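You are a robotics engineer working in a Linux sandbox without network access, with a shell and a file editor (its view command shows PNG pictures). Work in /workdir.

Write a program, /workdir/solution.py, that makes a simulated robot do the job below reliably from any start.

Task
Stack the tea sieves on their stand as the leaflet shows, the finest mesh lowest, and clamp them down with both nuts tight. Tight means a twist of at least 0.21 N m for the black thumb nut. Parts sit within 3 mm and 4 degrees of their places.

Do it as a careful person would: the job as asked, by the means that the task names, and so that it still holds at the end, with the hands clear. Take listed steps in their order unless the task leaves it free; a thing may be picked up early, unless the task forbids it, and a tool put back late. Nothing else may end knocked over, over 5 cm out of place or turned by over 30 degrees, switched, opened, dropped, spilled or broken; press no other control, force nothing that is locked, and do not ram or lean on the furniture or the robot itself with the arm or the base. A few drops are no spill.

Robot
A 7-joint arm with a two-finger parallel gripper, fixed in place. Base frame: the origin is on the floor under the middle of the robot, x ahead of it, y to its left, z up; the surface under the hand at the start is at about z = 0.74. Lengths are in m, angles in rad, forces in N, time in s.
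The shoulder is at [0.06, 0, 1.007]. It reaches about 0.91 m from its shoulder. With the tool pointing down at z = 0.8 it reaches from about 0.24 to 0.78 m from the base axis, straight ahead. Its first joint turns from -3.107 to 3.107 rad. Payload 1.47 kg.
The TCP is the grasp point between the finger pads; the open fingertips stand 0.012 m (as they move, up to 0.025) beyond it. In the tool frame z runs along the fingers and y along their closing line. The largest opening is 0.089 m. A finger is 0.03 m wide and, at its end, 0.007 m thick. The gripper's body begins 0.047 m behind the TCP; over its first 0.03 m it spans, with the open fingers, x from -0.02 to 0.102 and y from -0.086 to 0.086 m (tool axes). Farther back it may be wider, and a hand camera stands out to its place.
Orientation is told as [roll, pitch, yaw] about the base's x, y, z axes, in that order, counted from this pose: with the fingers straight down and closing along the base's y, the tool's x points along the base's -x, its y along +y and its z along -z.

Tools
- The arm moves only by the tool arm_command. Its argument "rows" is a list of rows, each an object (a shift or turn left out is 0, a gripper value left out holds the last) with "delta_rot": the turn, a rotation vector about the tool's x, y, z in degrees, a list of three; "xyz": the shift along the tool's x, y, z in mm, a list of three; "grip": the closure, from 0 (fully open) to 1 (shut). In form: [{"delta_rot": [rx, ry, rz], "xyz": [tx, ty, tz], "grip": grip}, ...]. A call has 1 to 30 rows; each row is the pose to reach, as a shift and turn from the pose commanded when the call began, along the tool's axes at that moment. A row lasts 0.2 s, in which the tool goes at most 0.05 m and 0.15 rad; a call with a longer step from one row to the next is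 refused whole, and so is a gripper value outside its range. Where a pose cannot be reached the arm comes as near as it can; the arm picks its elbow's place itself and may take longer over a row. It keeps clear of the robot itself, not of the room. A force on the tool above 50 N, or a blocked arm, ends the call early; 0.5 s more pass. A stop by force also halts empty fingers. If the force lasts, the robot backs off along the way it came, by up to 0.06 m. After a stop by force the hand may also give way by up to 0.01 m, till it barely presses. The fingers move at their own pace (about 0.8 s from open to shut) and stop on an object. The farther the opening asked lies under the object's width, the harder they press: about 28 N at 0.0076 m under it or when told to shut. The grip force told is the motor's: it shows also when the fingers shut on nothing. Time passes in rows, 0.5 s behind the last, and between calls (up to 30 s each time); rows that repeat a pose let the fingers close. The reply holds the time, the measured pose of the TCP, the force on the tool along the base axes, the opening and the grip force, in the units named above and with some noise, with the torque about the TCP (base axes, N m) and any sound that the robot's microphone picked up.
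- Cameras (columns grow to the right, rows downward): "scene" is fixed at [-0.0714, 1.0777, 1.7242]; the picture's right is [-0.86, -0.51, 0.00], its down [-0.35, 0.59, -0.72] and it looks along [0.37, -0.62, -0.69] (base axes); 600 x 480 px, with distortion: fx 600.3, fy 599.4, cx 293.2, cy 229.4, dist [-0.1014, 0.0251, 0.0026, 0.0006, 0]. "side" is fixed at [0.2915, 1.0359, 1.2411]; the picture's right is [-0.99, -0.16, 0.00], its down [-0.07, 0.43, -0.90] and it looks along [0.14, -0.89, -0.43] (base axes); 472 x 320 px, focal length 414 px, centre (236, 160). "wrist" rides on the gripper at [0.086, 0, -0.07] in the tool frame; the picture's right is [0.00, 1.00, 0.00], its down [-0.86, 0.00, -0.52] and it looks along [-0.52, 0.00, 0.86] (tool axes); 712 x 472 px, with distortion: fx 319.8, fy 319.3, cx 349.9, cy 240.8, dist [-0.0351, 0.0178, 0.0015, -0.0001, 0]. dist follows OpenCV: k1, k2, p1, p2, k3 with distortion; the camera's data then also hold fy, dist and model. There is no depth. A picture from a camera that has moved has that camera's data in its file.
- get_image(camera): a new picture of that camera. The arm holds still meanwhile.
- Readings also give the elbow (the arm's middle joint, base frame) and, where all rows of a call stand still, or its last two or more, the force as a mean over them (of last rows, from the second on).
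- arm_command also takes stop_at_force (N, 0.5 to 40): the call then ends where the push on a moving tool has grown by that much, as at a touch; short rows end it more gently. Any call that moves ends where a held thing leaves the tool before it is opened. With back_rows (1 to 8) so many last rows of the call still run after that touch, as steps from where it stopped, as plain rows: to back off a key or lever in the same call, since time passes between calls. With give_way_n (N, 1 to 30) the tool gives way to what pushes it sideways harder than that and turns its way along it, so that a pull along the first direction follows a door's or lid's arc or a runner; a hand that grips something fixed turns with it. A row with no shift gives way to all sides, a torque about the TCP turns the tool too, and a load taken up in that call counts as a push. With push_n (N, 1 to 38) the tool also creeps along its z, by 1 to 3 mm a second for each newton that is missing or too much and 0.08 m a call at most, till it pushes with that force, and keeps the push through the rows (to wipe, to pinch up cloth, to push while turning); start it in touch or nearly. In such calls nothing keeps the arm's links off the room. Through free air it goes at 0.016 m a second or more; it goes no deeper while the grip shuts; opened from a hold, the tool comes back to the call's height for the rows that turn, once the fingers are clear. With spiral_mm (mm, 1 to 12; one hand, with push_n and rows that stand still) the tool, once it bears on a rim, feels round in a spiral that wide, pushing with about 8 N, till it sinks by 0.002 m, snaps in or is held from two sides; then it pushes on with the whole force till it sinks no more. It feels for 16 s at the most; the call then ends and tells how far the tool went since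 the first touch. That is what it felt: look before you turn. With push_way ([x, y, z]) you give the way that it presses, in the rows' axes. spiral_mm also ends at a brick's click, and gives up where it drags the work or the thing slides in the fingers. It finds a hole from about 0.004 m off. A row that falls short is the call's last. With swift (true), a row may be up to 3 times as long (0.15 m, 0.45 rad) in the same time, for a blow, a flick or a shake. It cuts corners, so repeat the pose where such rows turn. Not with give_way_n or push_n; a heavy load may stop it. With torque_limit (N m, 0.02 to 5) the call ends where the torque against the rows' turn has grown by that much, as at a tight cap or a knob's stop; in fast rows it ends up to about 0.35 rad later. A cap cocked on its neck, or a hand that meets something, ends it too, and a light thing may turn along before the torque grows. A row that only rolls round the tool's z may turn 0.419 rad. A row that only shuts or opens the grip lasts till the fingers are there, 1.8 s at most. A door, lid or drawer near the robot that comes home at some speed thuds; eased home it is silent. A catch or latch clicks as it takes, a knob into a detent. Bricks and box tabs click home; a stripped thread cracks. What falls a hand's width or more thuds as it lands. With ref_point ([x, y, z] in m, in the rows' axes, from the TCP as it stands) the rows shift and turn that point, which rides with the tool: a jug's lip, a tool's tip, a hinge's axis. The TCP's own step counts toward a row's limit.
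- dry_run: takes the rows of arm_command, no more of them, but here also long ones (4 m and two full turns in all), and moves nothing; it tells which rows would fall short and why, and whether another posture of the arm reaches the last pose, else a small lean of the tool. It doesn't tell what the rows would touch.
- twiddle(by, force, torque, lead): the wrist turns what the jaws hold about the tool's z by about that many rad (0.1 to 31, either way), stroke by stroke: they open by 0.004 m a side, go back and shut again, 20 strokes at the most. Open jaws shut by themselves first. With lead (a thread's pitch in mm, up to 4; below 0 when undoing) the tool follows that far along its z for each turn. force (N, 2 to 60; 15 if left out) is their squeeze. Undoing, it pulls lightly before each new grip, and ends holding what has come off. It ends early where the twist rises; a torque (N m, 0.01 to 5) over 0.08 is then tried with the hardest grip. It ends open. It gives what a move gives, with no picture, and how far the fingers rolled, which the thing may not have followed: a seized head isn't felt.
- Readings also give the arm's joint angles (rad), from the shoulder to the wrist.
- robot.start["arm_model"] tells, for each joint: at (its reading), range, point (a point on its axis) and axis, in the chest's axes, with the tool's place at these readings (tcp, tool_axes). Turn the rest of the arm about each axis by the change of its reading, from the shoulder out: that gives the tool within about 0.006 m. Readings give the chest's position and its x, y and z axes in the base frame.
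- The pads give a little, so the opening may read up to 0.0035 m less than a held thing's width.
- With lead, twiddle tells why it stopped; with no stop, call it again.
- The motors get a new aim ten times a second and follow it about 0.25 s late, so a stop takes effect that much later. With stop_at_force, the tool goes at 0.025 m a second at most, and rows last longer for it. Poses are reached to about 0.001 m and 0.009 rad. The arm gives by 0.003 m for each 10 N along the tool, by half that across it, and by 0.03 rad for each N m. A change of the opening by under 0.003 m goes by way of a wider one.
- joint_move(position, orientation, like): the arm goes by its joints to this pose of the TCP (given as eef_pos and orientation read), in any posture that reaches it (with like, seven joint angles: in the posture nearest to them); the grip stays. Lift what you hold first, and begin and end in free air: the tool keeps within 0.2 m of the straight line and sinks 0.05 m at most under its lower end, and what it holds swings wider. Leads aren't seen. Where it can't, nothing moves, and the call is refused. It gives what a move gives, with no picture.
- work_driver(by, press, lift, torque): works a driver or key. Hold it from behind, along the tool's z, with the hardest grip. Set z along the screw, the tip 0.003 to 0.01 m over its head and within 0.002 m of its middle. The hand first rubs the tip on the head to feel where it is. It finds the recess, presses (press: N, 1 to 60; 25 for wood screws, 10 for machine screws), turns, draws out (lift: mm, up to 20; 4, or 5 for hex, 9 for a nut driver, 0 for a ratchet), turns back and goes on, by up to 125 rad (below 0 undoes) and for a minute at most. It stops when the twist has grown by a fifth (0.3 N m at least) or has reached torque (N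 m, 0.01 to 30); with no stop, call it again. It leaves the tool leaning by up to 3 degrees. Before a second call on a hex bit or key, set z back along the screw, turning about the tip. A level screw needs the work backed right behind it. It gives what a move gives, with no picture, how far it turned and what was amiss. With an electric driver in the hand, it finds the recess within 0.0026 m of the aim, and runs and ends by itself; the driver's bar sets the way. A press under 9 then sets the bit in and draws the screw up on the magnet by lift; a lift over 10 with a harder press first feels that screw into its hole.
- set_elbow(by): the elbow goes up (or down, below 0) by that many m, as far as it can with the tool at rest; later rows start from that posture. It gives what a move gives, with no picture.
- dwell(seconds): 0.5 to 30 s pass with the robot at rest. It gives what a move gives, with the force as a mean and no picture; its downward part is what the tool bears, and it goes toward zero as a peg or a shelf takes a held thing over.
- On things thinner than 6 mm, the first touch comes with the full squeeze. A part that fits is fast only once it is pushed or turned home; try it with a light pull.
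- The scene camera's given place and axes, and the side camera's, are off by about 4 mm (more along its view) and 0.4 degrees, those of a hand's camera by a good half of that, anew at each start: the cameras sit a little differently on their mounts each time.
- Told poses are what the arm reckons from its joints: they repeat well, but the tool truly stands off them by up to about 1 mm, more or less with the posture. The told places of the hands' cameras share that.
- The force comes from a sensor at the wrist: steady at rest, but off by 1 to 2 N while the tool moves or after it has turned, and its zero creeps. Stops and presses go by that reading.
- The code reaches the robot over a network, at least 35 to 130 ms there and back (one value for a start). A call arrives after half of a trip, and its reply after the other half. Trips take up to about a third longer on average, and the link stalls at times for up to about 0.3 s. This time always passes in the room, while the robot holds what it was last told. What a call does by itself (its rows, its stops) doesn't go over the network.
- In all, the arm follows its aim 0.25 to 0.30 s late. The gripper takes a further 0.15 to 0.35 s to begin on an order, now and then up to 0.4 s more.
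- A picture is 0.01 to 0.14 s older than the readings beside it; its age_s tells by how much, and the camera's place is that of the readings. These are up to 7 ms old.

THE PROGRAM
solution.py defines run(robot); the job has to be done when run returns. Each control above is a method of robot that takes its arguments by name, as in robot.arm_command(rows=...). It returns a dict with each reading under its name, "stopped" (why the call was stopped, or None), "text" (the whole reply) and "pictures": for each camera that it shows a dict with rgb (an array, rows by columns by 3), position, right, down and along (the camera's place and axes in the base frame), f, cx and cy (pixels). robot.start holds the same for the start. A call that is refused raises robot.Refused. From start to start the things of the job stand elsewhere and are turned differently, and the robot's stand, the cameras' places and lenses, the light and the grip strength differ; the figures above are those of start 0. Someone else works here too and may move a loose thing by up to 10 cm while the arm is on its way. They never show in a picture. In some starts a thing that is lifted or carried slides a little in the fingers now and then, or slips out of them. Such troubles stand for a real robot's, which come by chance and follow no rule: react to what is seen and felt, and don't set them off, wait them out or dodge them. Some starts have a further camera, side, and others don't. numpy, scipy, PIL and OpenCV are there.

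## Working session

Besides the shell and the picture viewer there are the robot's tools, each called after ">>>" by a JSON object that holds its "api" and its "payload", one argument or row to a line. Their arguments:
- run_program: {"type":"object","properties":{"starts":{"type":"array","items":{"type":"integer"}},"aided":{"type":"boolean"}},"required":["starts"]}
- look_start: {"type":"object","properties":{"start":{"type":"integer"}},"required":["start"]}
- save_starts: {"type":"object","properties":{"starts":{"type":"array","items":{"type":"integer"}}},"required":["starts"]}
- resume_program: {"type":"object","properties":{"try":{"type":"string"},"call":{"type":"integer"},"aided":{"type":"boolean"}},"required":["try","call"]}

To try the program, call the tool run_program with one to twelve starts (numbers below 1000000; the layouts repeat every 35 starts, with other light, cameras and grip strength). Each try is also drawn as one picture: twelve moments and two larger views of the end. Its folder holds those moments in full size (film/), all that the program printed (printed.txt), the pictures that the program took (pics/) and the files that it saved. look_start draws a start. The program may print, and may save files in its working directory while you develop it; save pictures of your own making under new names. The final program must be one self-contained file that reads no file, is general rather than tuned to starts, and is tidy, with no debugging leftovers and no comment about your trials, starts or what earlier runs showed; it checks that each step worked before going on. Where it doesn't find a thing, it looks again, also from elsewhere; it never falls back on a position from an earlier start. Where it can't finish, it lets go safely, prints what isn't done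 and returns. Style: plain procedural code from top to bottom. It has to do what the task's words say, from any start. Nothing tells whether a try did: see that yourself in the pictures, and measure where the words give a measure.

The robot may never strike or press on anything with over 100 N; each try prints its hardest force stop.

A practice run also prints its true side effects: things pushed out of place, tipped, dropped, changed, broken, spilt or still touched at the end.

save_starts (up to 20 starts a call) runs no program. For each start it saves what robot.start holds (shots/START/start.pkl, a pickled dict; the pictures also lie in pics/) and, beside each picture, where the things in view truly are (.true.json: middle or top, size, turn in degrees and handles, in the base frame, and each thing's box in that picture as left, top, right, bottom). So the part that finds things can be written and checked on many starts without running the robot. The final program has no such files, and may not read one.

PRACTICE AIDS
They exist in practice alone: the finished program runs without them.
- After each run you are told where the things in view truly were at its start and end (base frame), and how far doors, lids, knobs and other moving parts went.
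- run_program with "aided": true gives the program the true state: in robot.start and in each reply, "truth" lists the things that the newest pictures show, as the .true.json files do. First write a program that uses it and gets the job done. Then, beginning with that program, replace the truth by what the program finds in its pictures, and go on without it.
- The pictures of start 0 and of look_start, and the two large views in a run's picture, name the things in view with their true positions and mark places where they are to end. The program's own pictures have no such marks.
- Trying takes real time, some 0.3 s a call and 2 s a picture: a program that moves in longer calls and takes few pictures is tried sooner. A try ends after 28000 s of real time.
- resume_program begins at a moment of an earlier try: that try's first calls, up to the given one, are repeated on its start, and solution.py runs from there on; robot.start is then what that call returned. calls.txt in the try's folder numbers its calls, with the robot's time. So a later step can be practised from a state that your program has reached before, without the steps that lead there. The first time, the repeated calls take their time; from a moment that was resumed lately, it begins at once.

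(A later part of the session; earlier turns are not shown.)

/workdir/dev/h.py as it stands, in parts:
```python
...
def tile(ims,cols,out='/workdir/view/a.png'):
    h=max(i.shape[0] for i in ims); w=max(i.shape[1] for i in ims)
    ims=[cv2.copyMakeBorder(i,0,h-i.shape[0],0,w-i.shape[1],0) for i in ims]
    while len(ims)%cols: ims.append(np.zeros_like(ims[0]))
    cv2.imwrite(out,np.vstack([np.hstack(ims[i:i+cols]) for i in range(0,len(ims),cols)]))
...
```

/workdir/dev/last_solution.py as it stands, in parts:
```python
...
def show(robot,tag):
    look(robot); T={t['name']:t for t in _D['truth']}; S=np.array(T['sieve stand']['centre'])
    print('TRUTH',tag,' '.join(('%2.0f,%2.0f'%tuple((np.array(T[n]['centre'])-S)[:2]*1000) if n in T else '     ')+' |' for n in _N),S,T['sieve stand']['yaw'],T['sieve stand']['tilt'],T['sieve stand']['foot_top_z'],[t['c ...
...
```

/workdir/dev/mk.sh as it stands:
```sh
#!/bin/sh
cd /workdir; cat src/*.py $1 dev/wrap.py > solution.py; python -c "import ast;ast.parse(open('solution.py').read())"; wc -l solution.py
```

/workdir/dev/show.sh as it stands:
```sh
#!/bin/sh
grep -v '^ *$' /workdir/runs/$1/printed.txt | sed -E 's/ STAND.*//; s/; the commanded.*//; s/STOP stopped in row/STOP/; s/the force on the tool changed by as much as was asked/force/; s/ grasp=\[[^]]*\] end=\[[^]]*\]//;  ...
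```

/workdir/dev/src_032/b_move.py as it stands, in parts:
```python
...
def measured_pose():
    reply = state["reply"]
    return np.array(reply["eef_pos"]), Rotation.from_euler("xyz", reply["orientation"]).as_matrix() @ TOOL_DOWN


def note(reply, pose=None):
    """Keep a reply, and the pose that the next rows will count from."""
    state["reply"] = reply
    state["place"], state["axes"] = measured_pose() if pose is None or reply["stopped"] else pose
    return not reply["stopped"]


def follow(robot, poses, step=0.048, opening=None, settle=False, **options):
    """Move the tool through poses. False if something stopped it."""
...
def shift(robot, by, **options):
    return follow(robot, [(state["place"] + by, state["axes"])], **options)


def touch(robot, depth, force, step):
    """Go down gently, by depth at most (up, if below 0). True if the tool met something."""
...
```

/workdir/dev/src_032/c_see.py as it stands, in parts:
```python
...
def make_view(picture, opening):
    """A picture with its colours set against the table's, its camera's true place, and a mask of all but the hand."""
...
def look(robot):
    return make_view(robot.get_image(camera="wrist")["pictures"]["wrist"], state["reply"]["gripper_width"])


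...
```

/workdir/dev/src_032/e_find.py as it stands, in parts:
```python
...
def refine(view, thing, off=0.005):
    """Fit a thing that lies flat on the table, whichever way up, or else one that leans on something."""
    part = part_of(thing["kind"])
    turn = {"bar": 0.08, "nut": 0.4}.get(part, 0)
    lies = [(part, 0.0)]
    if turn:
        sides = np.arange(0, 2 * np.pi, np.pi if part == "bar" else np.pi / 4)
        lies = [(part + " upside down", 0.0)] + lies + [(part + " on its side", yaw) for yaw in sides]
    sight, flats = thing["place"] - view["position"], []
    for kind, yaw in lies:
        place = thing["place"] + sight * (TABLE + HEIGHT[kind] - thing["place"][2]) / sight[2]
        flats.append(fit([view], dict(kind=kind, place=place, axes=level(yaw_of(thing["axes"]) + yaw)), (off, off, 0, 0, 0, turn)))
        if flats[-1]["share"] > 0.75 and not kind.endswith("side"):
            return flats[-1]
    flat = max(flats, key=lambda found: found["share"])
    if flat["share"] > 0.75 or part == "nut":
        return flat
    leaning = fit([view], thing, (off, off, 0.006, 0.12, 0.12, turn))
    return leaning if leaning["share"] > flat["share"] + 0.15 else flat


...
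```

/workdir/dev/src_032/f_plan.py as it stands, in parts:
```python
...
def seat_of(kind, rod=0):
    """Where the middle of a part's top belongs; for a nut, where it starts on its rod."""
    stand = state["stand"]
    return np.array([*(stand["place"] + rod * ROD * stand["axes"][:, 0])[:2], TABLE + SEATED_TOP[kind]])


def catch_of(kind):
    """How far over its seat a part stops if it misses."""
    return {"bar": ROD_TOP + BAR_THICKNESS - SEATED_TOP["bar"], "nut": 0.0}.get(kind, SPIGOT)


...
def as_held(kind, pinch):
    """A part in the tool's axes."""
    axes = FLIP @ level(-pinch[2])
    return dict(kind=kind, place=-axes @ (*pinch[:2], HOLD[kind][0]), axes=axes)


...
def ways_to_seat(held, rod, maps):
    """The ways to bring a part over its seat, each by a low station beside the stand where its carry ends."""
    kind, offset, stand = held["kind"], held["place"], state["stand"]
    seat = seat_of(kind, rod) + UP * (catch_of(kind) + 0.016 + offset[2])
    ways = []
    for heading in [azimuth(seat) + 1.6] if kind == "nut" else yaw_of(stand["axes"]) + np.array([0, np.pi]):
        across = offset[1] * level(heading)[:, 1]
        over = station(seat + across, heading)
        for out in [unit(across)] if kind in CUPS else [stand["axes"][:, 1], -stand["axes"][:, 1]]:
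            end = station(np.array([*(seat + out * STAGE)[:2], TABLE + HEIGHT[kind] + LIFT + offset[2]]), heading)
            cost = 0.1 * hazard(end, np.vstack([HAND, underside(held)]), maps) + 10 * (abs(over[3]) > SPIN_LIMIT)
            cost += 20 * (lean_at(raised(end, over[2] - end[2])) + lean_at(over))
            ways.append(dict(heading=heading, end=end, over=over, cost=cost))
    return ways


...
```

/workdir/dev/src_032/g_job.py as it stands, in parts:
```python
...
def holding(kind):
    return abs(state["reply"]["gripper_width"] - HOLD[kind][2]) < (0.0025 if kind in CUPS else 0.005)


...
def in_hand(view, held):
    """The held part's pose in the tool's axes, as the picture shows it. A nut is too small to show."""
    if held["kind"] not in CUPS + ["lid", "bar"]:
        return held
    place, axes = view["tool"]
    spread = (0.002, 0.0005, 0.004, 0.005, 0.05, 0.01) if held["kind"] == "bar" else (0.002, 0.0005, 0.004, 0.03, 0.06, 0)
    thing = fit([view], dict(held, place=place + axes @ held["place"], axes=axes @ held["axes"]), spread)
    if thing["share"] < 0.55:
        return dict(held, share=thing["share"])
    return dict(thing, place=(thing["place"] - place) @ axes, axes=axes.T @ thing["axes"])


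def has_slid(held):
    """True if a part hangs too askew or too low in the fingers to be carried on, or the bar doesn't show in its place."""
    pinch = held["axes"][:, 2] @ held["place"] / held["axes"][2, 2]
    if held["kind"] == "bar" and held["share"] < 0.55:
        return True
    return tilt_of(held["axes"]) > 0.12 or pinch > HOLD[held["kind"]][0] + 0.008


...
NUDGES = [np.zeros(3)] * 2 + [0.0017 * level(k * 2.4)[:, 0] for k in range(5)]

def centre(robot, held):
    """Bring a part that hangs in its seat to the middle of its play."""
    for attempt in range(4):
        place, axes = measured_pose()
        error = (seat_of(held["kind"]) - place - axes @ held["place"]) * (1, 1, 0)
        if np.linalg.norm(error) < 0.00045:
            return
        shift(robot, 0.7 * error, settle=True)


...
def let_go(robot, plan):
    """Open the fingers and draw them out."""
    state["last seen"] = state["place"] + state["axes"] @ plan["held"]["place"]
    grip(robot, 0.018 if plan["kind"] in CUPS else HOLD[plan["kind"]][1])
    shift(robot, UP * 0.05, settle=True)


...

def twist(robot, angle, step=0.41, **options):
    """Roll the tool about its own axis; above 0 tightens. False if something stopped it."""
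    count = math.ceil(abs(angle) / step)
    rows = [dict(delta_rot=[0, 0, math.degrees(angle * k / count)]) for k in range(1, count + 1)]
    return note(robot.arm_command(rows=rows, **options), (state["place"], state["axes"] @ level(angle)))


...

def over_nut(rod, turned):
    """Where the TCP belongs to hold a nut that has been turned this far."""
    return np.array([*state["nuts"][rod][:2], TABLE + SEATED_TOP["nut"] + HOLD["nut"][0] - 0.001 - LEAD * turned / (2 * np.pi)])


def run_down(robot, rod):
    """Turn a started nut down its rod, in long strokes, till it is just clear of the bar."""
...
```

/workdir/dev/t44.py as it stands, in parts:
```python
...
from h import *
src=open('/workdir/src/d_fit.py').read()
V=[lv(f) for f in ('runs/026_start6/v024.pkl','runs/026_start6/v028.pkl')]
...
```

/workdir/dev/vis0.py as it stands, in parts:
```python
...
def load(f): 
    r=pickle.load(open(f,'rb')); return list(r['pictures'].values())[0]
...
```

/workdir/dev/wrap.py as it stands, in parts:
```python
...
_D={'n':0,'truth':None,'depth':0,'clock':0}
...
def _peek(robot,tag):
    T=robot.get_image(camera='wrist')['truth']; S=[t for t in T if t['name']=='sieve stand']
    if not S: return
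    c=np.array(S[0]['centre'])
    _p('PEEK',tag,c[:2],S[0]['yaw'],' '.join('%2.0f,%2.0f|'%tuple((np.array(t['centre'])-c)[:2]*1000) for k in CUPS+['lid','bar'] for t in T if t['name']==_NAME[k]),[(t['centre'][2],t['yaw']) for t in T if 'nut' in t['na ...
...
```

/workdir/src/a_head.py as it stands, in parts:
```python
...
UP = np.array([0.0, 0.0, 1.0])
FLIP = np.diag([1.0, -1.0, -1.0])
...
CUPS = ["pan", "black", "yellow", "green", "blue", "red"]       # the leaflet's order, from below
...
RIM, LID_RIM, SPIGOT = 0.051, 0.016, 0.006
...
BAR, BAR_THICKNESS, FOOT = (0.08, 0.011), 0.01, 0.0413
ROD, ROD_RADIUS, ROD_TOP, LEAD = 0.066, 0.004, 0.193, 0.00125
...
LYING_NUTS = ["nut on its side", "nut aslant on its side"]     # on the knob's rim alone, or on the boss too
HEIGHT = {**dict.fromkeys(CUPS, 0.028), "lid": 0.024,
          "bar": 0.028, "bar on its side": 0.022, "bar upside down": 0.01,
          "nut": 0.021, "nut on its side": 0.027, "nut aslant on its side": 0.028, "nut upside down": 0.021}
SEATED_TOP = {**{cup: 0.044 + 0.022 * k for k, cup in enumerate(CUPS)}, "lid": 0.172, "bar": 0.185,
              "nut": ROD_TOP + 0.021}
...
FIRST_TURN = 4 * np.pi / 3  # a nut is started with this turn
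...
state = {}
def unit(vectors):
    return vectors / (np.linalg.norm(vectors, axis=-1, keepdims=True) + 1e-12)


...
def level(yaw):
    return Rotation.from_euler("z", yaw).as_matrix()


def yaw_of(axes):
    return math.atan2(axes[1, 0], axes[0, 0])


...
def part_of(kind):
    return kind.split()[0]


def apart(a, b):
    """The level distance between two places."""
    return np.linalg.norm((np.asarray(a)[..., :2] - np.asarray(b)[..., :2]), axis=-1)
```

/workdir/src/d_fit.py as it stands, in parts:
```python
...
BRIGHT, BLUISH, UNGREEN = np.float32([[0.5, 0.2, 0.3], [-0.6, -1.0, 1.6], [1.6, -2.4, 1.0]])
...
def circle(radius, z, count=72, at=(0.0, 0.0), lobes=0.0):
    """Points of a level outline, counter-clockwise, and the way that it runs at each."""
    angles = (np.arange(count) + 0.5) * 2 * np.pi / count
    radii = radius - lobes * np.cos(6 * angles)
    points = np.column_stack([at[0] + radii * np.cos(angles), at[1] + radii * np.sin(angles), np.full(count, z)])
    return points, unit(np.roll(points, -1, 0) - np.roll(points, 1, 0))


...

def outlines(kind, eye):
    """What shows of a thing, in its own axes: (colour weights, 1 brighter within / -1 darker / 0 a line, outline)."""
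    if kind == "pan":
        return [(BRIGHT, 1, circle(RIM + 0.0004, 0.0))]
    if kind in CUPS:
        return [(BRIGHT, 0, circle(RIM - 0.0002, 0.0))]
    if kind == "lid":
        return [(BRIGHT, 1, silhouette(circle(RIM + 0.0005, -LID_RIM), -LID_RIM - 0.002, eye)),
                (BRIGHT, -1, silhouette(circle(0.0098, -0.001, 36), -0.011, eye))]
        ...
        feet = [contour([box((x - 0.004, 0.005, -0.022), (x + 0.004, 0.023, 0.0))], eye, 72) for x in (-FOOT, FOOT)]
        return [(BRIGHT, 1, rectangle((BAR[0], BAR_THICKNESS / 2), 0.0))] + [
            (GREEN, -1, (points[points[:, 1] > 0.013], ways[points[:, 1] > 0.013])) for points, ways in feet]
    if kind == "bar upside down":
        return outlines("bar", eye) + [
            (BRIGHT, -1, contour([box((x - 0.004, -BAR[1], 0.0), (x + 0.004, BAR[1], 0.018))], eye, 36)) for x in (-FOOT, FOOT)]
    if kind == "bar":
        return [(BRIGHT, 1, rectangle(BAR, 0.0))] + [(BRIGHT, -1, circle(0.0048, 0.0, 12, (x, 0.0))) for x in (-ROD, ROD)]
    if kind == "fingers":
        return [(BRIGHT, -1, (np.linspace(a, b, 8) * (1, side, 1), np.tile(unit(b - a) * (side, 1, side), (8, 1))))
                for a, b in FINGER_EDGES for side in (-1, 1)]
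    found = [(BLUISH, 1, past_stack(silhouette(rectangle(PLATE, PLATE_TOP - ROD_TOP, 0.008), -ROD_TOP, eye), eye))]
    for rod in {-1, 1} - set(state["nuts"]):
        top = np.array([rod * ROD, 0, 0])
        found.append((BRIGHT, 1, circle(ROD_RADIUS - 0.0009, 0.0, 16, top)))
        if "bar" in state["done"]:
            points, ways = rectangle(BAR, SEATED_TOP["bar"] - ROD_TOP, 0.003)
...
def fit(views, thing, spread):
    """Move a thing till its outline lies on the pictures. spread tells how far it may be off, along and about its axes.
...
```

```bash
cd /workdir; cat > dev/ed.py <<'E'
def sub(f,a,b):
    f='/workdir/src/'+f; s=open(f).read(); assert s.count(a)==1,(f,a,s.count(a)); open(f,'w').write(s.replace(a,b))
E
cd dev; python - <<'E'
from ed import sub
sub('e_find.py','''        lies = [(part + " upside down", 0.0)] + lies + [(part + " on its side", yaw) for yaw in sides]''',
'''        lies = [(part + " upside down", 0.0)] + lies
        lies += [(kind, yaw) for kind in (LYING_NUTS if part == "nut" else ["bar on its side"]) for yaw in sides]''')
sub('e_find.py','''if flats[-1]["share"] > 0.75 and not kind.endswith("side"):''','''if flats[-1]["share"] > (0.9 if kind == "nut" else 0.75) and not kind.endswith("side"):''')
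sub('d_fit.py','''    if kind == "fingers":''','''    if kind == "rod":
        return rod_tip(eye)
    if kind == "fingers":''')
sub('d_fit.py','''def outlines(kind, eye):''','''def rod_tip(eye):
    """What shows of a rod over the bar: the near half of its bright end, the dark chamfer there, and its sides."""
    (end, ways), (chamfer, _) = circle(0.0029, 0.0, 40), circle(0.0035, -0.0005, 40)
    near, side = unit(end) @ unit(eye * (1, 1, 0)) > -0.35, ROD_RADIUS * unit(np.cross(eye, UP))
    return [(BRIGHT, 1, (end[near], ways[near])), (-BRIGHT, 0, (chamfer[near], ways[near]))] + [
        (BRIGHT, -1, (way * side - UP * np.linspace(0.001, 0.004, 5)[:, None], np.tile(-way * UP, (5, 1)))) for way in (-1, 1)]


def outlines(kind, eye):''')
sub('g_job.py','''as the picture shows it. A nut is too small to show."""
    if held["kind"] not in CUPS + ["lid", "bar"]:
        return held
    place, axes = view["tool"]
    spread = (0.002, 0.0005, 0.004, 0.005, 0.05, 0.01) if held["kind"] == "bar" else (0.002, 0.0005, 0.004, 0.03, 0.06, 0)
    thing = fit([view], dict(held, place=place + axes @ held["place"], axes=axes @ held["axes"]), spread)
    if thing["share"] < 0.55:
        return dict(held, share=thing["share"])
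    return dict(thing, place=(thing["place"] - place) @ axes, axes=axes.T @ thing["axes"])
''','''as the picture shows it. One that has toppled is left as it was grasped."""
    kind, (place, axes) = held["kind"], view["tool"]
    if kind != part_of(kind):
        return held
    spread = {"bar": (0.002, 0.0005, 0.004, 0.005, 0.05, 0.01),
              "nut": (0.0015, 0.0005, 0.0015, 0, 0.03, 0)}.get(kind, (0.002, 0.0005, 0.004, 0.03, 0.06, 0))
    thing = fit([view], dict(held, place=place + axes @ held["place"], axes=axes @ held["axes"]), spread)
    if thing["share"] < (0.7 if kind == "nut" else 0.55):
        return dict(held, shown=False)
    return dict(thing, place=(thing["place"] - place) @ axes, axes=axes.T @ thing["axes"], shown=True)
''')
sub('g_job.py','''to be carried on, or the bar doesn't show in its place."""''','''to be carried on, or a bar or nut doesn't show in them."""''')
sub('g_job.py','''    if held["kind"] == "bar" and held["share"] < 0.55:''','''    if held["kind"] in ("bar", "nut") and not held["shown"]:''')
sub('g_job.py','''def centre(robot, held):
    """Bring a part that hangs in its seat to the middle of its play."""
    for attempt in range(4):
        place, axes = measured_pose()
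        error = (seat_of(held["kind"]) - place - axes @ held["place"]) * (1, 1, 0)
''','''def centre(robot, spot, goal):
    """Shift the tool level till a spot that rides with it is in line with the goal."""
    for attempt in range(4):
        place, axes = measured_pose()
        error = (goal - place - axes @ spot) * (1, 1, 0)
''')
sub('g_job.py','''            centre(robot, held)
''','''            centre(robot, held["place"], seat_of(kind))
''')
s=open('/workdir/src/g_job.py').read()
a=s.index('def twist('); b=s.index('def over_nut(')
s=s[:a]+'''def twist(robot, angle, about=np.zeros(3), **options):
    """Roll the tool about its own axis, or about a line beside it; above 0 tightens. False if something stopped it."""
    turns = np.linspace(0, angle, math.ceil(abs(angle) / 0.41) + 1)[1:]
    rows = [dict(delta_rot=[0, 0, math.degrees(turn)], xyz=(1000 * (about - level(turn) @ about)).tolist()) for turn in turns]
    axes = state["axes"] @ level(angle)
    return note(robot.arm_command(rows=rows, **options), (state["place"] + (state["axes"] - axes) @ about, axes))


def aim_nut(robot, plan):
    """From one picture of both: the top of the rod, and the mouth of the held nut in the tool's axes."""
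    view, top = look(robot), seat_of("nut", plan["rod"]) - UP * HEIGHT["nut"]
    plan["held"] = held = in_hand(view, plan["held"])
    rod = fit([view], dict(kind="rod", place=top, axes=level(0)), (0.001, 0.001, 0, 0, 0, 0))
    if rod["share"] > 0.65 and apart(rod["place"], top) < 0.0035:
        top = rod["place"]
    return top, held["place"] - HEIGHT["nut"] * held["axes"][:, 2]


def start_nut(robot, plan):
    """Set the held nut on its rod and turn it on till it holds against a light pull. Gives the rod's place, or None."""
    hover, axes = state["place"], level(plan["heading"]) @ FLIP
    for nudge in NUDGES[:5]:
        top, mouth = aim_nut(robot, plan)
        follow(robot, [(top + nudge + UP * 0.0035 - axes @ mouth, axes)], settle=True)
        centre(robot, mouth, top + nudge)
        if not touch(robot, 0.009, 4, 0.0012) or not holding("nut"):
            break
        first = measured_pose()
        twist(robot, FIRST_TURN, mouth, push_n=5)
        last = measured_pose()
        state["place"] = np.array([*state["place"][:2], last[0][2]])
        touch(robot, -0.006, 5, 0.001)
        if not holding("nut"):
            break
        if state["reply"]["eef_pos"][2] < last[0][2] + 0.0013:
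            return np.mean([place + turned @ (mouth * (1, 1, 0)) for place, turned in (first, last)], 0)
        shift(robot, UP * (hover[2] - state["place"][2]))
        twist(robot, -FIRST_TURN, mouth)
    return None


'''+s[b:]
open('/workdir/src/g_job.py','w').write(s)
sub('f_plan.py','''    seat = seat_of(kind, rod) + UP * (catch_of(kind) + 0.016 + offset[2])''','''    seat = seat_of(kind, rod) + UP * (catch_of(kind) + 0.016 + offset[2])''')
sub('f_plan.py','''    """How far over its seat a part stops if it misses."""
    return {"bar": ROD_TOP + BAR_THICKNESS - SEATED_TOP["bar"], "nut": 0.0}.get(kind, SPIGOT)''','''    """How far over its seat a part may stop if it misses."""
    return ROD_TOP + BAR_THICKNESS - SEATED_TOP["bar"] if kind == "bar" else SPIGOT''')
E
grep -n "twist(" ../src/g_job.py; grep -n "catch_of" ../src/*.py; cat t50.py; python - <<'E'
from h import *
for f in sorted(glob.glob('../runs/036_start34/v*.pkl')):
    r=pickle.load(open('../runs/032_start34/v192.pkl','rb')); d=pickle.load(open(f,'rb')); state['mount']=r['mount']; state['tint']=r['tint']; state['stand']=r['stand']
    v=make_view(d['pictures']['wrist'],d['opening'])
    held=in_hand(v,as_held('nut',(0,0,0))); top=seat_of('nut',-1)-UP*0.021
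    rod=fit([v],dict(kind='rod',place=top,axes=level(0)),(0.001,0.001,0,0,0,0))
    print(held['place'],held['shown'],held.get('share'),rod['place'],rod['share'],(rod['place']-top)@v['tool'][1]*1000)
E
```

```text
379:def twist(robot, angle, about=np.zeros(3), **options):
407:        twist(robot, FIRST_TURN, mouth, push_n=5)
416:        twist(robot, -FIRST_TURN, mouth)
430:        twist(robot, -flat * ((here()[3] + SPIN_LIMIT + 0.1) // flat))
436:        twist(robot, min(SPIN_LIMIT - spin, FREE_RUN + 0.2 - turned), torque_limit=0.2)
481:        twist(robot, 0.2)
484:    twist(robot, -1.4)
../src/f_plan.py:80:def catch_of(kind):
../src/f_plan.py:114:    seat = seat_of(kind, rod) + UP * (catch_of(kind) + 0.016 + offset[2])
../src/g_job.py:311:    kind, catch = plan["kind"], catch_of(plan["kind"])
from h import *
import re
# survey regression on logged runs
def report(found,T):
    out=[]; used=set()
    for k in CUPS+['lid','bar','nut']:
        for t in [t for t in T if t['name']==NAME[k]]:
            c=[(np.linalg.norm(f['place'][:2]-t['centre'][:2]),i) for i,f in enumerate(found)]
            d,i=min(c) if c else (1,0)
            if d<0.02:
                used.add(i); f=found[i]
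                if f['kind']!=k: out.append(f'WRONG {k}->{f["kind"]}')
                elif d>0.005 or f['share']<0.65 or tilt_of(f['axes'])>0.001: out.append('%s d%.1f s%.2f t%.0f'%(k,d*1e3,f['share'],np.degrees(tilt_of(f['axes']))))
            else: out.append('MISS '+k)
    out+=['FALSE %s %s %.2f'%(f['kind'],np.round(f['place'][:2],2),f['share']) for i,f in enumerate(found) if i not in used]
    return out
for d in sorted(sum([glob.glob(f'../runs/{n}_start*') for n in sys.argv[1:]],[])):
    fs=[]; on=False
    for l in open(d+'/printed.txt'):
        if '> survey' in l: on=True
        if '< survey' in l: break
        m=re.search(r'#(\d+) image',l)
        if m and on: fs.append(f'{d}/v{int(m[1]):03d}.pkl')
    V=[lv(f) for f in fs]; T=[]
    if not V or V[0]['truth'] is None: continue
    for v in V: T+=[t for t in v['truth'] if not any(t['name']==o['name'] and t['centre']==o['centre'] for o in T)]
    s=find_stand(V,SHOULDER+(0.1,0,0),0.8); state['stand']=s
    print(d[8:],'stand %.2f'%s['share'],report(find_parts(V,s['place'],0.6),T))
[ 0.0004 -0.0001  0.0086] True 0.96 [0.3973 0.3389 0.933 ] 0.9833333333333333 [-1.5432  0.0831  0.002 ]
[ 0.0005 -0.0002  0.0085] True 0.96 [0.397  0.3388 0.933 ] 1.0 [-1.4473 -0.1218  0.0021]
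[ 0.0005 -0.0002  0.0085] True 0.96 [0.3974 0.3386 0.933 ] 1.0 [-1.8321  0.0412  0.0027]
[ 0.0005 -0.0002  0.0085] True 0.96 [0.3972 0.3388 0.933 ] 1.0 [-1.5692  0.0268  0.0022]
```

```bash
cd /workdir; cat > dev/exp11.py <<'E'
_MORE_LOUD=['aim_nut']
def run(robot):
    import pickle
    state.clear(); note(robot.start)
    for f in ('032_start34/v192','032_start29/v250','032_start31/v230'):
        r=pickle.load(open(f'/workdir/runs/{f}.pkl','rb'))
        if apart(r['stand']['place'],state['place'])<0.072 and apart(r['stand']['place'],state['place'])>0.06: break
    state.update(mount=r['mount'],tint=r['tint'],stand=r['stand'], parts=[], done=CUPS+['lid','bar'], nuts={}, stack=0.16)
    note(robot.start); _D['truth']=[1]
    _peek(robot,'begin')
    shift(robot,UP*0.011,settle=True)
    plan=dict(kind='nut',rod=-1,heading=yaw_of(state['axes']),held=as_held('nut',(0,0,0)))
    state['nuts'][-1]=start_nut(robot,plan)
    run_down(robot,-1); let_go(robot,plan)
E
dev/mk.sh dev/exp11.py; cd dev; python t50.py 018 029 032
```

```text
1473 solution.py
018_start10 stand 0.86 ['black d3.7 s0.82 t4']
018_start11 stand 0.92 ['blue d2.9 s0.85 t10']
018_start13 stand 0.79 ['yellow d4.2 s0.72 t7']
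018_start14 stand 0.92 []
018_start15 stand 0.85 []
018_start2 stand 0.75 []
018_start3 stand 0.90 ['pan d2.5 s1.00 t4', 'WRONG blue->black', 'WRONG red->pan', 'WRONG nut->nut aslant on its side']
018_start4 stand 0.82 ['WRONG blue->black']
018_start5 stand 0.77 []
018_start6 stand 0.80 []
018_start8 stand 0.87 ['WRONG yellow->pan']
018_start9 stand 0.85 []
029_start16 stand 0.73 ['blue d3.8 s0.86 t4', 'red d3.6 s0.85 t3']
029_start17 stand 0.87 ['WRONG blue->black', 'red d3.9 s0.78 t8']
029_start18 stand 0.77 ['WRONG green->black']
029_start19 stand 0.93 []
029_start20 stand 0.82 ['WRONG blue->black']
029_start21 stand 0.91 ['WRONG blue->black', 'WRONG red->pan']
029_start22 stand 0.93 ['WRONG yellow->black']
029_start23 stand 0.84 []
029_start24 stand 0.81 ['WRONG blue->black']
029_start25 stand 0.84 ['yellow d2.8 s0.58 t0']
029_start26 stand 0.87 ['yellow d3.1 s0.85 t3', 'WRONG red->black']
029_start3 stand 0.96 ['WRONG blue->pan', 'WRONG red->pan', 'WRONG nut->nut aslant on its side']
032_start27 stand 0.84 ['WRONG nut->nut aslant on its side']
032_start28 stand 0.85 ['WRONG green->black', 'WRONG red->black']
032_start29 stand 0.96 []
032_start30 stand 0.90 ['red d4.3 s0.85 t11']
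032_start31 stand 0.90 ['WRONG red->black']
032_start32 stand 0.83 ['WRONG yellow->pan']
032_start33 stand 0.95 []
032_start34 stand 0.92 []
```

>>> {"api": "resume_program", "payload": {
  "try": "runs/032_start34",
  "call": 194,
  "aided": true
}}

```text
start 34: the program ran to its end; ended at 381 s after 36 calls; force stops 0; side effects: none; picture: runs/037_start34/film.png
truly, at the start (base frame, m): sieve stand middle [0.35, 0.385, 0.836], turned -44.0 degrees; sieve pan middle [0.6, 0.14, 0.754], turned 59.0 degrees; black test sieve middle [0.455, 0.243, 0.754], turned -125.0 degrees; yellow test sieve middle [0.404, 0.108, 0.754], turned 46.0 degrees; green test sieve middle [0.125, 0.617, 0.754], turned -118.0 degrees; blue test sieve middle [0.57, 0.415, 0.754], turned -61.0 degrees; red test sieve middle [0.271, 0.539, 0.754], turned -140.0 degrees; sieve lid middle [0.072, 0.455, 0.752], turned 33.0 degrees; clamp bar middle [0.177, 0.34, 0.754], turned 79.0 degrees; black thumb nut middle [0.269, 0.217, 0.75], turned -7.0 degrees; black thumb nut middle [0.556, 0.278, 0.75], turned -87.0 degrees
truly, at the end (base frame, m): sieve stand middle [0.35, 0.385, 0.836], turned -44.0 degrees; sieve pan middle [0.35, 0.384, 0.77], turned 119.0 degrees; black test sieve middle [0.35, 0.385, 0.792], turned -95.0 degrees; yellow test sieve middle [0.349, 0.385, 0.814], turned 107.0 degrees; green test sieve middle [0.349, 0.385, 0.836], turned -163.0 degrees; blue test sieve middle [0.349, 0.385, 0.858], turned -47.0 degrees; red test sieve middle [0.349, 0.384, 0.88], turned -140.0 degrees; sieve lid middle [0.349, 0.385, 0.9], turned 3.0 degrees; clamp bar middle [0.349, 0.385, 0.911], turned 136.0 degrees; black thumb nut middle [0.269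, 0.217, 0.75], turned -7.0 degrees; black thumb nut middle [0.398, 0.339, 0.936], turned 27.0 degrees
```

>>> {"api": "resume_program", "payload": {
  "try": "runs/032_start29",
  "call": 252,
  "aided": true
}}

```text
start 29: the program ran to its end; ended at 475 s after 37 calls; force stops 0; side effects: none; picture: runs/038_start29/film.png
truly, at the start (base frame, m): sieve stand middle [0.439, 0.405, 0.836], turned -48.0 degrees; sieve pan middle [0.754, 0.23, 0.754], turned 33.0 degrees; black test sieve middle [0.194, 0.453, 0.754], turned -136.0 degrees; yellow test sieve middle [0.491, 0.169, 0.754], turned 47.0 degrees; green test sieve middle [0.145, 0.691, 0.754], turned 47.0 degrees; blue test sieve middle [0.616, 0.293, 0.754], turned 49.0 degrees; red test sieve middle [0.337, 0.565, 0.754], turned 109.0 degrees; sieve lid middle [0.082, 0.549, 0.752], turned -131.0 degrees; clamp bar middle [0.345, 0.288, 0.754], turned -23.0 degrees; black thumb nut middle [0.569, -0.002, 0.75], turned 152.0 degrees; black thumb nut middle [0.645, 0.149, 0.75], turned -99.0 degrees
truly, at the end (base frame, m): sieve stand middle [0.439, 0.405, 0.836], turned -47.0 degrees; sieve pan middle [0.439, 0.405, 0.77], turned 64.0 degrees; black test sieve middle [0.44, 0.405, 0.792], turned 178.0 degrees; yellow test sieve middle [0.441, 0.406, 0.814], turned -127.0 degrees; green test sieve middle [0.44, 0.406, 0.836], turned 2.0 degrees; blue test sieve middle [0.44, 0.406, 0.858], turned 65.0 degrees; red test sieve middle [0.439, 0.407, 0.88], turned 109.0 degrees; sieve lid middle [0.44, 0.406, 0.9], turned -176.0 degrees; clamp bar middle [0.438, 0.405, 0.911], turned -47.0 degrees; black thumb nut middle [0.569, -0.002, 0.75], turned 152.0 degrees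; black thumb nut middle [0.484, 0.356, 0.936], turned 21.0 degrees; sieve leaflet middle [0.448, 0.739, 0.873], turned -46.0 degrees; travel set leaflet middle [0.846, 0.486, 0.873], turned 135.0 degrees
```

>>> {"api": "resume_program", "payload": {
  "try": "runs/032_start31",
  "call": 232,
  "aided": true
}}

```text
start 31: the program ran to its end; ended at 425 s after 36 calls; force stops 0; side effects: none; picture: runs/039_start31/film.png
truly, at the start (base frame, m): sieve stand middle [0.45, 0.307, 0.836], turned -45.0 degrees; sieve pan middle [0.759, 0.132, 0.754], turned -177.0 degrees; black test sieve middle [0.245, 0.266, 0.754], turned -113.0 degrees; yellow test sieve middle [0.514, -0.027, 0.754], turned 33.0 degrees; green test sieve middle [0.174, 0.549, 0.754], turned 156.0 degrees; blue test sieve middle [0.674, 0.293, 0.754], turned 123.0 degrees; red test sieve middle [0.308, 0.462, 0.754], turned 141.0 degrees; sieve lid middle [0.102, 0.419, 0.752], turned 136.0 degrees; clamp bar middle [0.396, 0.129, 0.754], turned 92.0 degrees; black thumb nut middle [0.537, 0.097, 0.75], turned 141.0 degrees; black thumb nut middle [0.668, 0.011, 0.75], turned -152.0 degrees; sieve leaflet middle [0.416, 0.63, 0.873], turned -38.0 degrees
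truly, at the end (base frame, m): sieve stand middle [0.45, 0.307, 0.836], turned -45.0 degrees; sieve pan middle [0.451, 0.307, 0.77], turned -132.0 degrees; black test sieve middle [0.452, 0.306, 0.792], turned -145.0 degrees; yellow test sieve middle [0.452, 0.307, 0.814], turned 93.0 degrees; green test sieve middle [0.452, 0.307, 0.836], turned 93.0 degrees; blue test sieve middle [0.451, 0.307, 0.858], turned 136.0 degrees; red test sieve middle [0.45, 0.308, 0.88], turned 110.0 degrees; sieve lid middle [0.45, 0.308, 0.9], turned 91.0 degrees; clamp bar middle [0.451, 0.308, 0.911], turned 135.0 degrees; black thumb nut middle [0.497, 0.26, 0.936], turned -168.0 degrees; black thumb nut middle [0.668, 0.011, 0.75], turned -152.0 degrees; sieve leaflet middle [0.416, 0.63, 0.873], turned -38.0 degrees; travel set leaflet middle [0.846, 0.415, 0.873], turned 135.0 degrees
```

```bash
cd /workdir; for r in 037_start34 038_start29 039_start31; do dev/show.sh $r | head -22; done
```

```text
#1 image
PEEK begin [0.35  0.385] -44.0  0, 0|  0, 0| -1, 0| -1, 0| -1, 0| -1, 0| -1, 0| -1, 0| [(0.75, -7.0), (0.954, -43.0)]
#2 t=312.7 arm_c 2  pos=[0.3962 0.3396 0.9845] w=0.0269 g=28 F=[ 0.1 -0.3 -0.1] Mz=0.000 j7=-1.599  
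> start_nut  {..}
> aim_nut  {..}
#3 image
< in_hand <nut [ 0.0005 -0.0002  0.0085] yaw=-0.0 tilt=0.3 sh=0.96> world=[0.395  0.3395 0.9762] TRUE [[0.269, 0.217, 0.75] yaw=-7.0 tilt=0] [[0.395, 0.34, 0.965] yaw=-43.0 tilt=0]
< aim_nut (array([0.3971, 0.3388, 0.933 ]), array([ 0.0006, -0.0002,  0.0295]))
#4 t=313.9 arm_c 2  pos=[0.3977 0.3387 0.9659] w=0.0269 g=28 F=[ 0.  -0.1 -0.2] Mz=0.000 j7=-1.6  
> centre  [ 0.0006 -0.0002  0.0295] [0.3971 0.3388 0.933 ]
< centre None
#5 t=315.7 arm_c 8 {'stop_at_force': 4} pos=[0.3983 0.3387 0.9611] w=0.0269 g=28 F=[ 0.  -0.1  0.2] Mz=-0.010 j7=-1.599 STOP 6: force
#6 t=318.9 arm_c 11 {'push_n': 5} pos=[0.3978 0.3404 0.9608] w=0.0269 g=28 F=[0.7 0.4 4. ] Mz=0.030 j7=2.595  
#7 t=320.6 arm_c 7 {'stop_at_force': 5} pos=[0.3978 0.3403 0.9608] w=0.0269 g=28 F=[ 2.1  2.7 -0.7] Mz=0.000 j7=2.597 STOP 6: force
< start_nut [0.3978 0.3394 0.9609]
#8 image
PEEK start_nut [0.35  0.385] -44.0  0,-1|  0, 0| -1, 0| -1, 0| -1, 0| -1,-1| -1, 0| -1, 0| [(0.75, -7.0), (0.941, 77.0)]
> run_down  -1
#9 t=322.2 arm_c 1  pos=[0.3975 0.3393 0.9607] w=0.0439 g=0 F=[0.2 0.2 0.2] Mz=0.000 j7=2.59  
#10 t=325.4 arm_c 13  pos=[0.3967 0.3392 0.9608] w=0.0439 g=0 F=[-0.3  0.1  0.4] Mz=-0.010 j7=-2.646  
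#11 t=326.3 arm_c 1  pos=[0.3978 0.3394 0.9609] w=0.0439 g=0 F=[-0.4 -0.1  0.4] Mz=0.000 j7=-2.641  
#12 t=327.8 arm_c 1  pos=[0.3977 0.3398 0.9609] w=0.0269 g=28 F=[-0.4  1.2  0.3] Mz=-0.010 j7=-2.641  
#1 image
PEEK begin [0.439 0.405] -48.0  0, 0|  1, 0|  1, 0|  1, 1|  1, 1|  0, 1|  0, 1|  0, 1| [(0.75, 152.0), (0.955, -48.0)]
#2 t=407.4 arm_c 2  pos=[0.4847 0.3588 0.9847] w=0.0267 g=28 F=[ 0.4  0.1 -0.5] Mz=-0.030 j7=-1.527  
> start_nut  {..}
> aim_nut  {..}
#3 image
< in_hand <nut [-0.     -0.0001  0.0085] yaw=0.0 tilt=0.3 sh=1.00> world=[0.4852 0.3591 0.9763] TRUE [[0.569, -0.002, 0.75] yaw=152.0 tilt=0] [[0.485, 0.359, 0.966] yaw=-48.0 tilt=0]
< aim_nut (array([0.4842, 0.3567, 0.933 ]), array([-0.0001, -0.0001,  0.0295]))
#4 t=408.5 arm_c 2  pos=[0.4845 0.3572 0.9649] w=0.0267 g=28 F=[ 0.3  0.1 -0.6] Mz=-0.020 j7=-1.532  
> centre  [-0.0001 -0.0001  0.0295] [0.4842 0.3567 0.933 ]
#5 t=409.5 arm_c 2  pos=[0.4842 0.3572 0.966 ] w=0.0267 g=28 F=[ 0.4  0.  -0.7] Mz=-0.020 j7=-1.532  
< centre None
#6 t=411.0 arm_c 8 {'stop_at_force': 4} pos=[0.4836 0.3562 0.9615] w=0.0267 g=28 F=[-0.5 -0.1  0. ] Mz=-0.010 j7=-1.532 STOP 5: force
#7 t=414.0 arm_c 11 {'push_n': 5} pos=[0.4837 0.3563 0.9607] w=0.0267 g=28 F=[-3.  -3.   4.8] Mz=0.040 j7=2.564  
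#8 t=416.2 arm_c 7 {'stop_at_force': 5} pos=[0.4837 0.3563 0.9607] w=0.0267 g=28 F=[-0.3 -1.8 -1.5] Mz=-0.010 j7=2.566 STOP 7: force
< start_nut [0.4837 0.3562 0.9611]
#9 image
PEEK start_nut [0.439 0.405] -47.0  0, 0|  1, 0|  2, 1|  1, 1|  1, 1|  0, 2|  1, 1| -1, 0| [(0.75, 152.0), (0.941, 72.0)]
> run_down  -1
#10 t=417.5 arm_c 1  pos=[0.4834 0.3574 0.9606] w=0.0440 g=0 F=[-0.1  0.  -0.1] Mz=0.010 j7=2.567  
#11 t=420.7 arm_c 13  pos=[0.4838 0.3568 0.9609] w=0.0440 g=0 F=[ 0.8  0.2 -0.4] Mz=-0.020 j7=-2.538  
#12 t=421.5 arm_c 1  pos=[0.484  0.3566 0.9607] w=0.0440 g=0 F=[ 0.8  0.1 -0.5] Mz=-0.030 j7=-2.534  
#1 image
PEEK begin [0.45  0.307] -45.0  1, 0|  2,-1|  2, 0|  2, 0|  1, 0|  0, 0|  0, 1|  1, 1| [(0.955, 123.0), (0.75, -152.0)]
#2 t=357.7 arm_c 2  pos=[0.4976 0.2609 0.985 ] w=0.0269 g=22 F=[-0.3 -0.1 -0.3] Mz=0.000 j7=-1.585  
> start_nut  {..}
> aim_nut  {..}
#3 image
< in_hand <nut [-0.0001 -0.0001  0.008 ] yaw=-0.0 tilt=0.2 sh=0.77> world=[0.4978 0.2612 0.9772] TRUE [[0.497, 0.261, 0.966] yaw=123.0 tilt=0] [[0.668, 0.011, 0.75] yaw=-152.0 tilt=0]
< aim_nut (array([0.4977, 0.2598, 0.933 ]), array([-0.0001, -0.0001,  0.029 ]))
#4 t=358.8 arm_c 2  pos=[0.4978 0.2595 0.965 ] w=0.0269 g=22 F=[-0.3  0.2 -0.4] Mz=0.000 j7=-1.592  
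> centre  [-0.0001 -0.0001  0.029 ] [0.4977 0.2598 0.933 ]
< centre None
#5 t=360.4 arm_c 8 {'stop_at_force': 4} pos=[0.4975 0.2594 0.961 ] w=0.0269 g=22 F=[-1.4 -0.8  0.3] Mz=-0.010 j7=-1.592 STOP 5: force
#6 t=363.4 arm_c 11 {'push_n': 5} pos=[0.4973 0.2595 0.9604] w=0.0269 g=22 F=[-3.  -1.2  4.8] Mz=0.030 j7=2.578  
#7 t=365.6 arm_c 7 {'stop_at_force': 5} pos=[0.4973 0.2595 0.9605] w=0.0269 g=22 F=[-0.4 -0.3 -1.1] Mz=0.010 j7=2.581 STOP 7: force
< start_nut [0.4974 0.2594 0.9607]
#8 image
PEEK start_nut [0.45  0.307] -45.0  1, 0|  2,-1|  2, 0|  2, 1|  1, 1|  0, 1|  0, 1|  1, 1| [(0.941, -117.0), (0.75, -152.0)]
> run_down  -1
#9 t=366.9 arm_c 1  pos=[0.4973 0.2595 0.9605] w=0.0439 g=0 F=[ 0.   0.  -0.2] Mz=0.000 j7=2.581  
#10 t=370.1 arm_c 13  pos=[0.4979 0.2597 0.9609] w=0.0439 g=0 F=[0.8 0.  0.4] Mz=-0.010 j7=-2.628  
#11 t=370.9 arm_c 1  pos=[0.498  0.2596 0.9608] w=0.0439 g=0 F=[0.9 0.  0.3] Mz=-0.010 j7=-2.625  
#12 t=372.1 arm_c 1  pos=[0.498  0.2594 0.9608] w=0.0269 g=21 F=[ 0.6 -0.5  0.7] Mz=0.000 j7=-2.623  
```

```bash
cd /workdir; cat > dev/exp0.py <<'E'
_PEEK=('start_nut','run_down'); _MORE_LOUD=['aim_nut']
E
dev/mk.sh dev/exp0.py
```

```text
1460 solution.py
```

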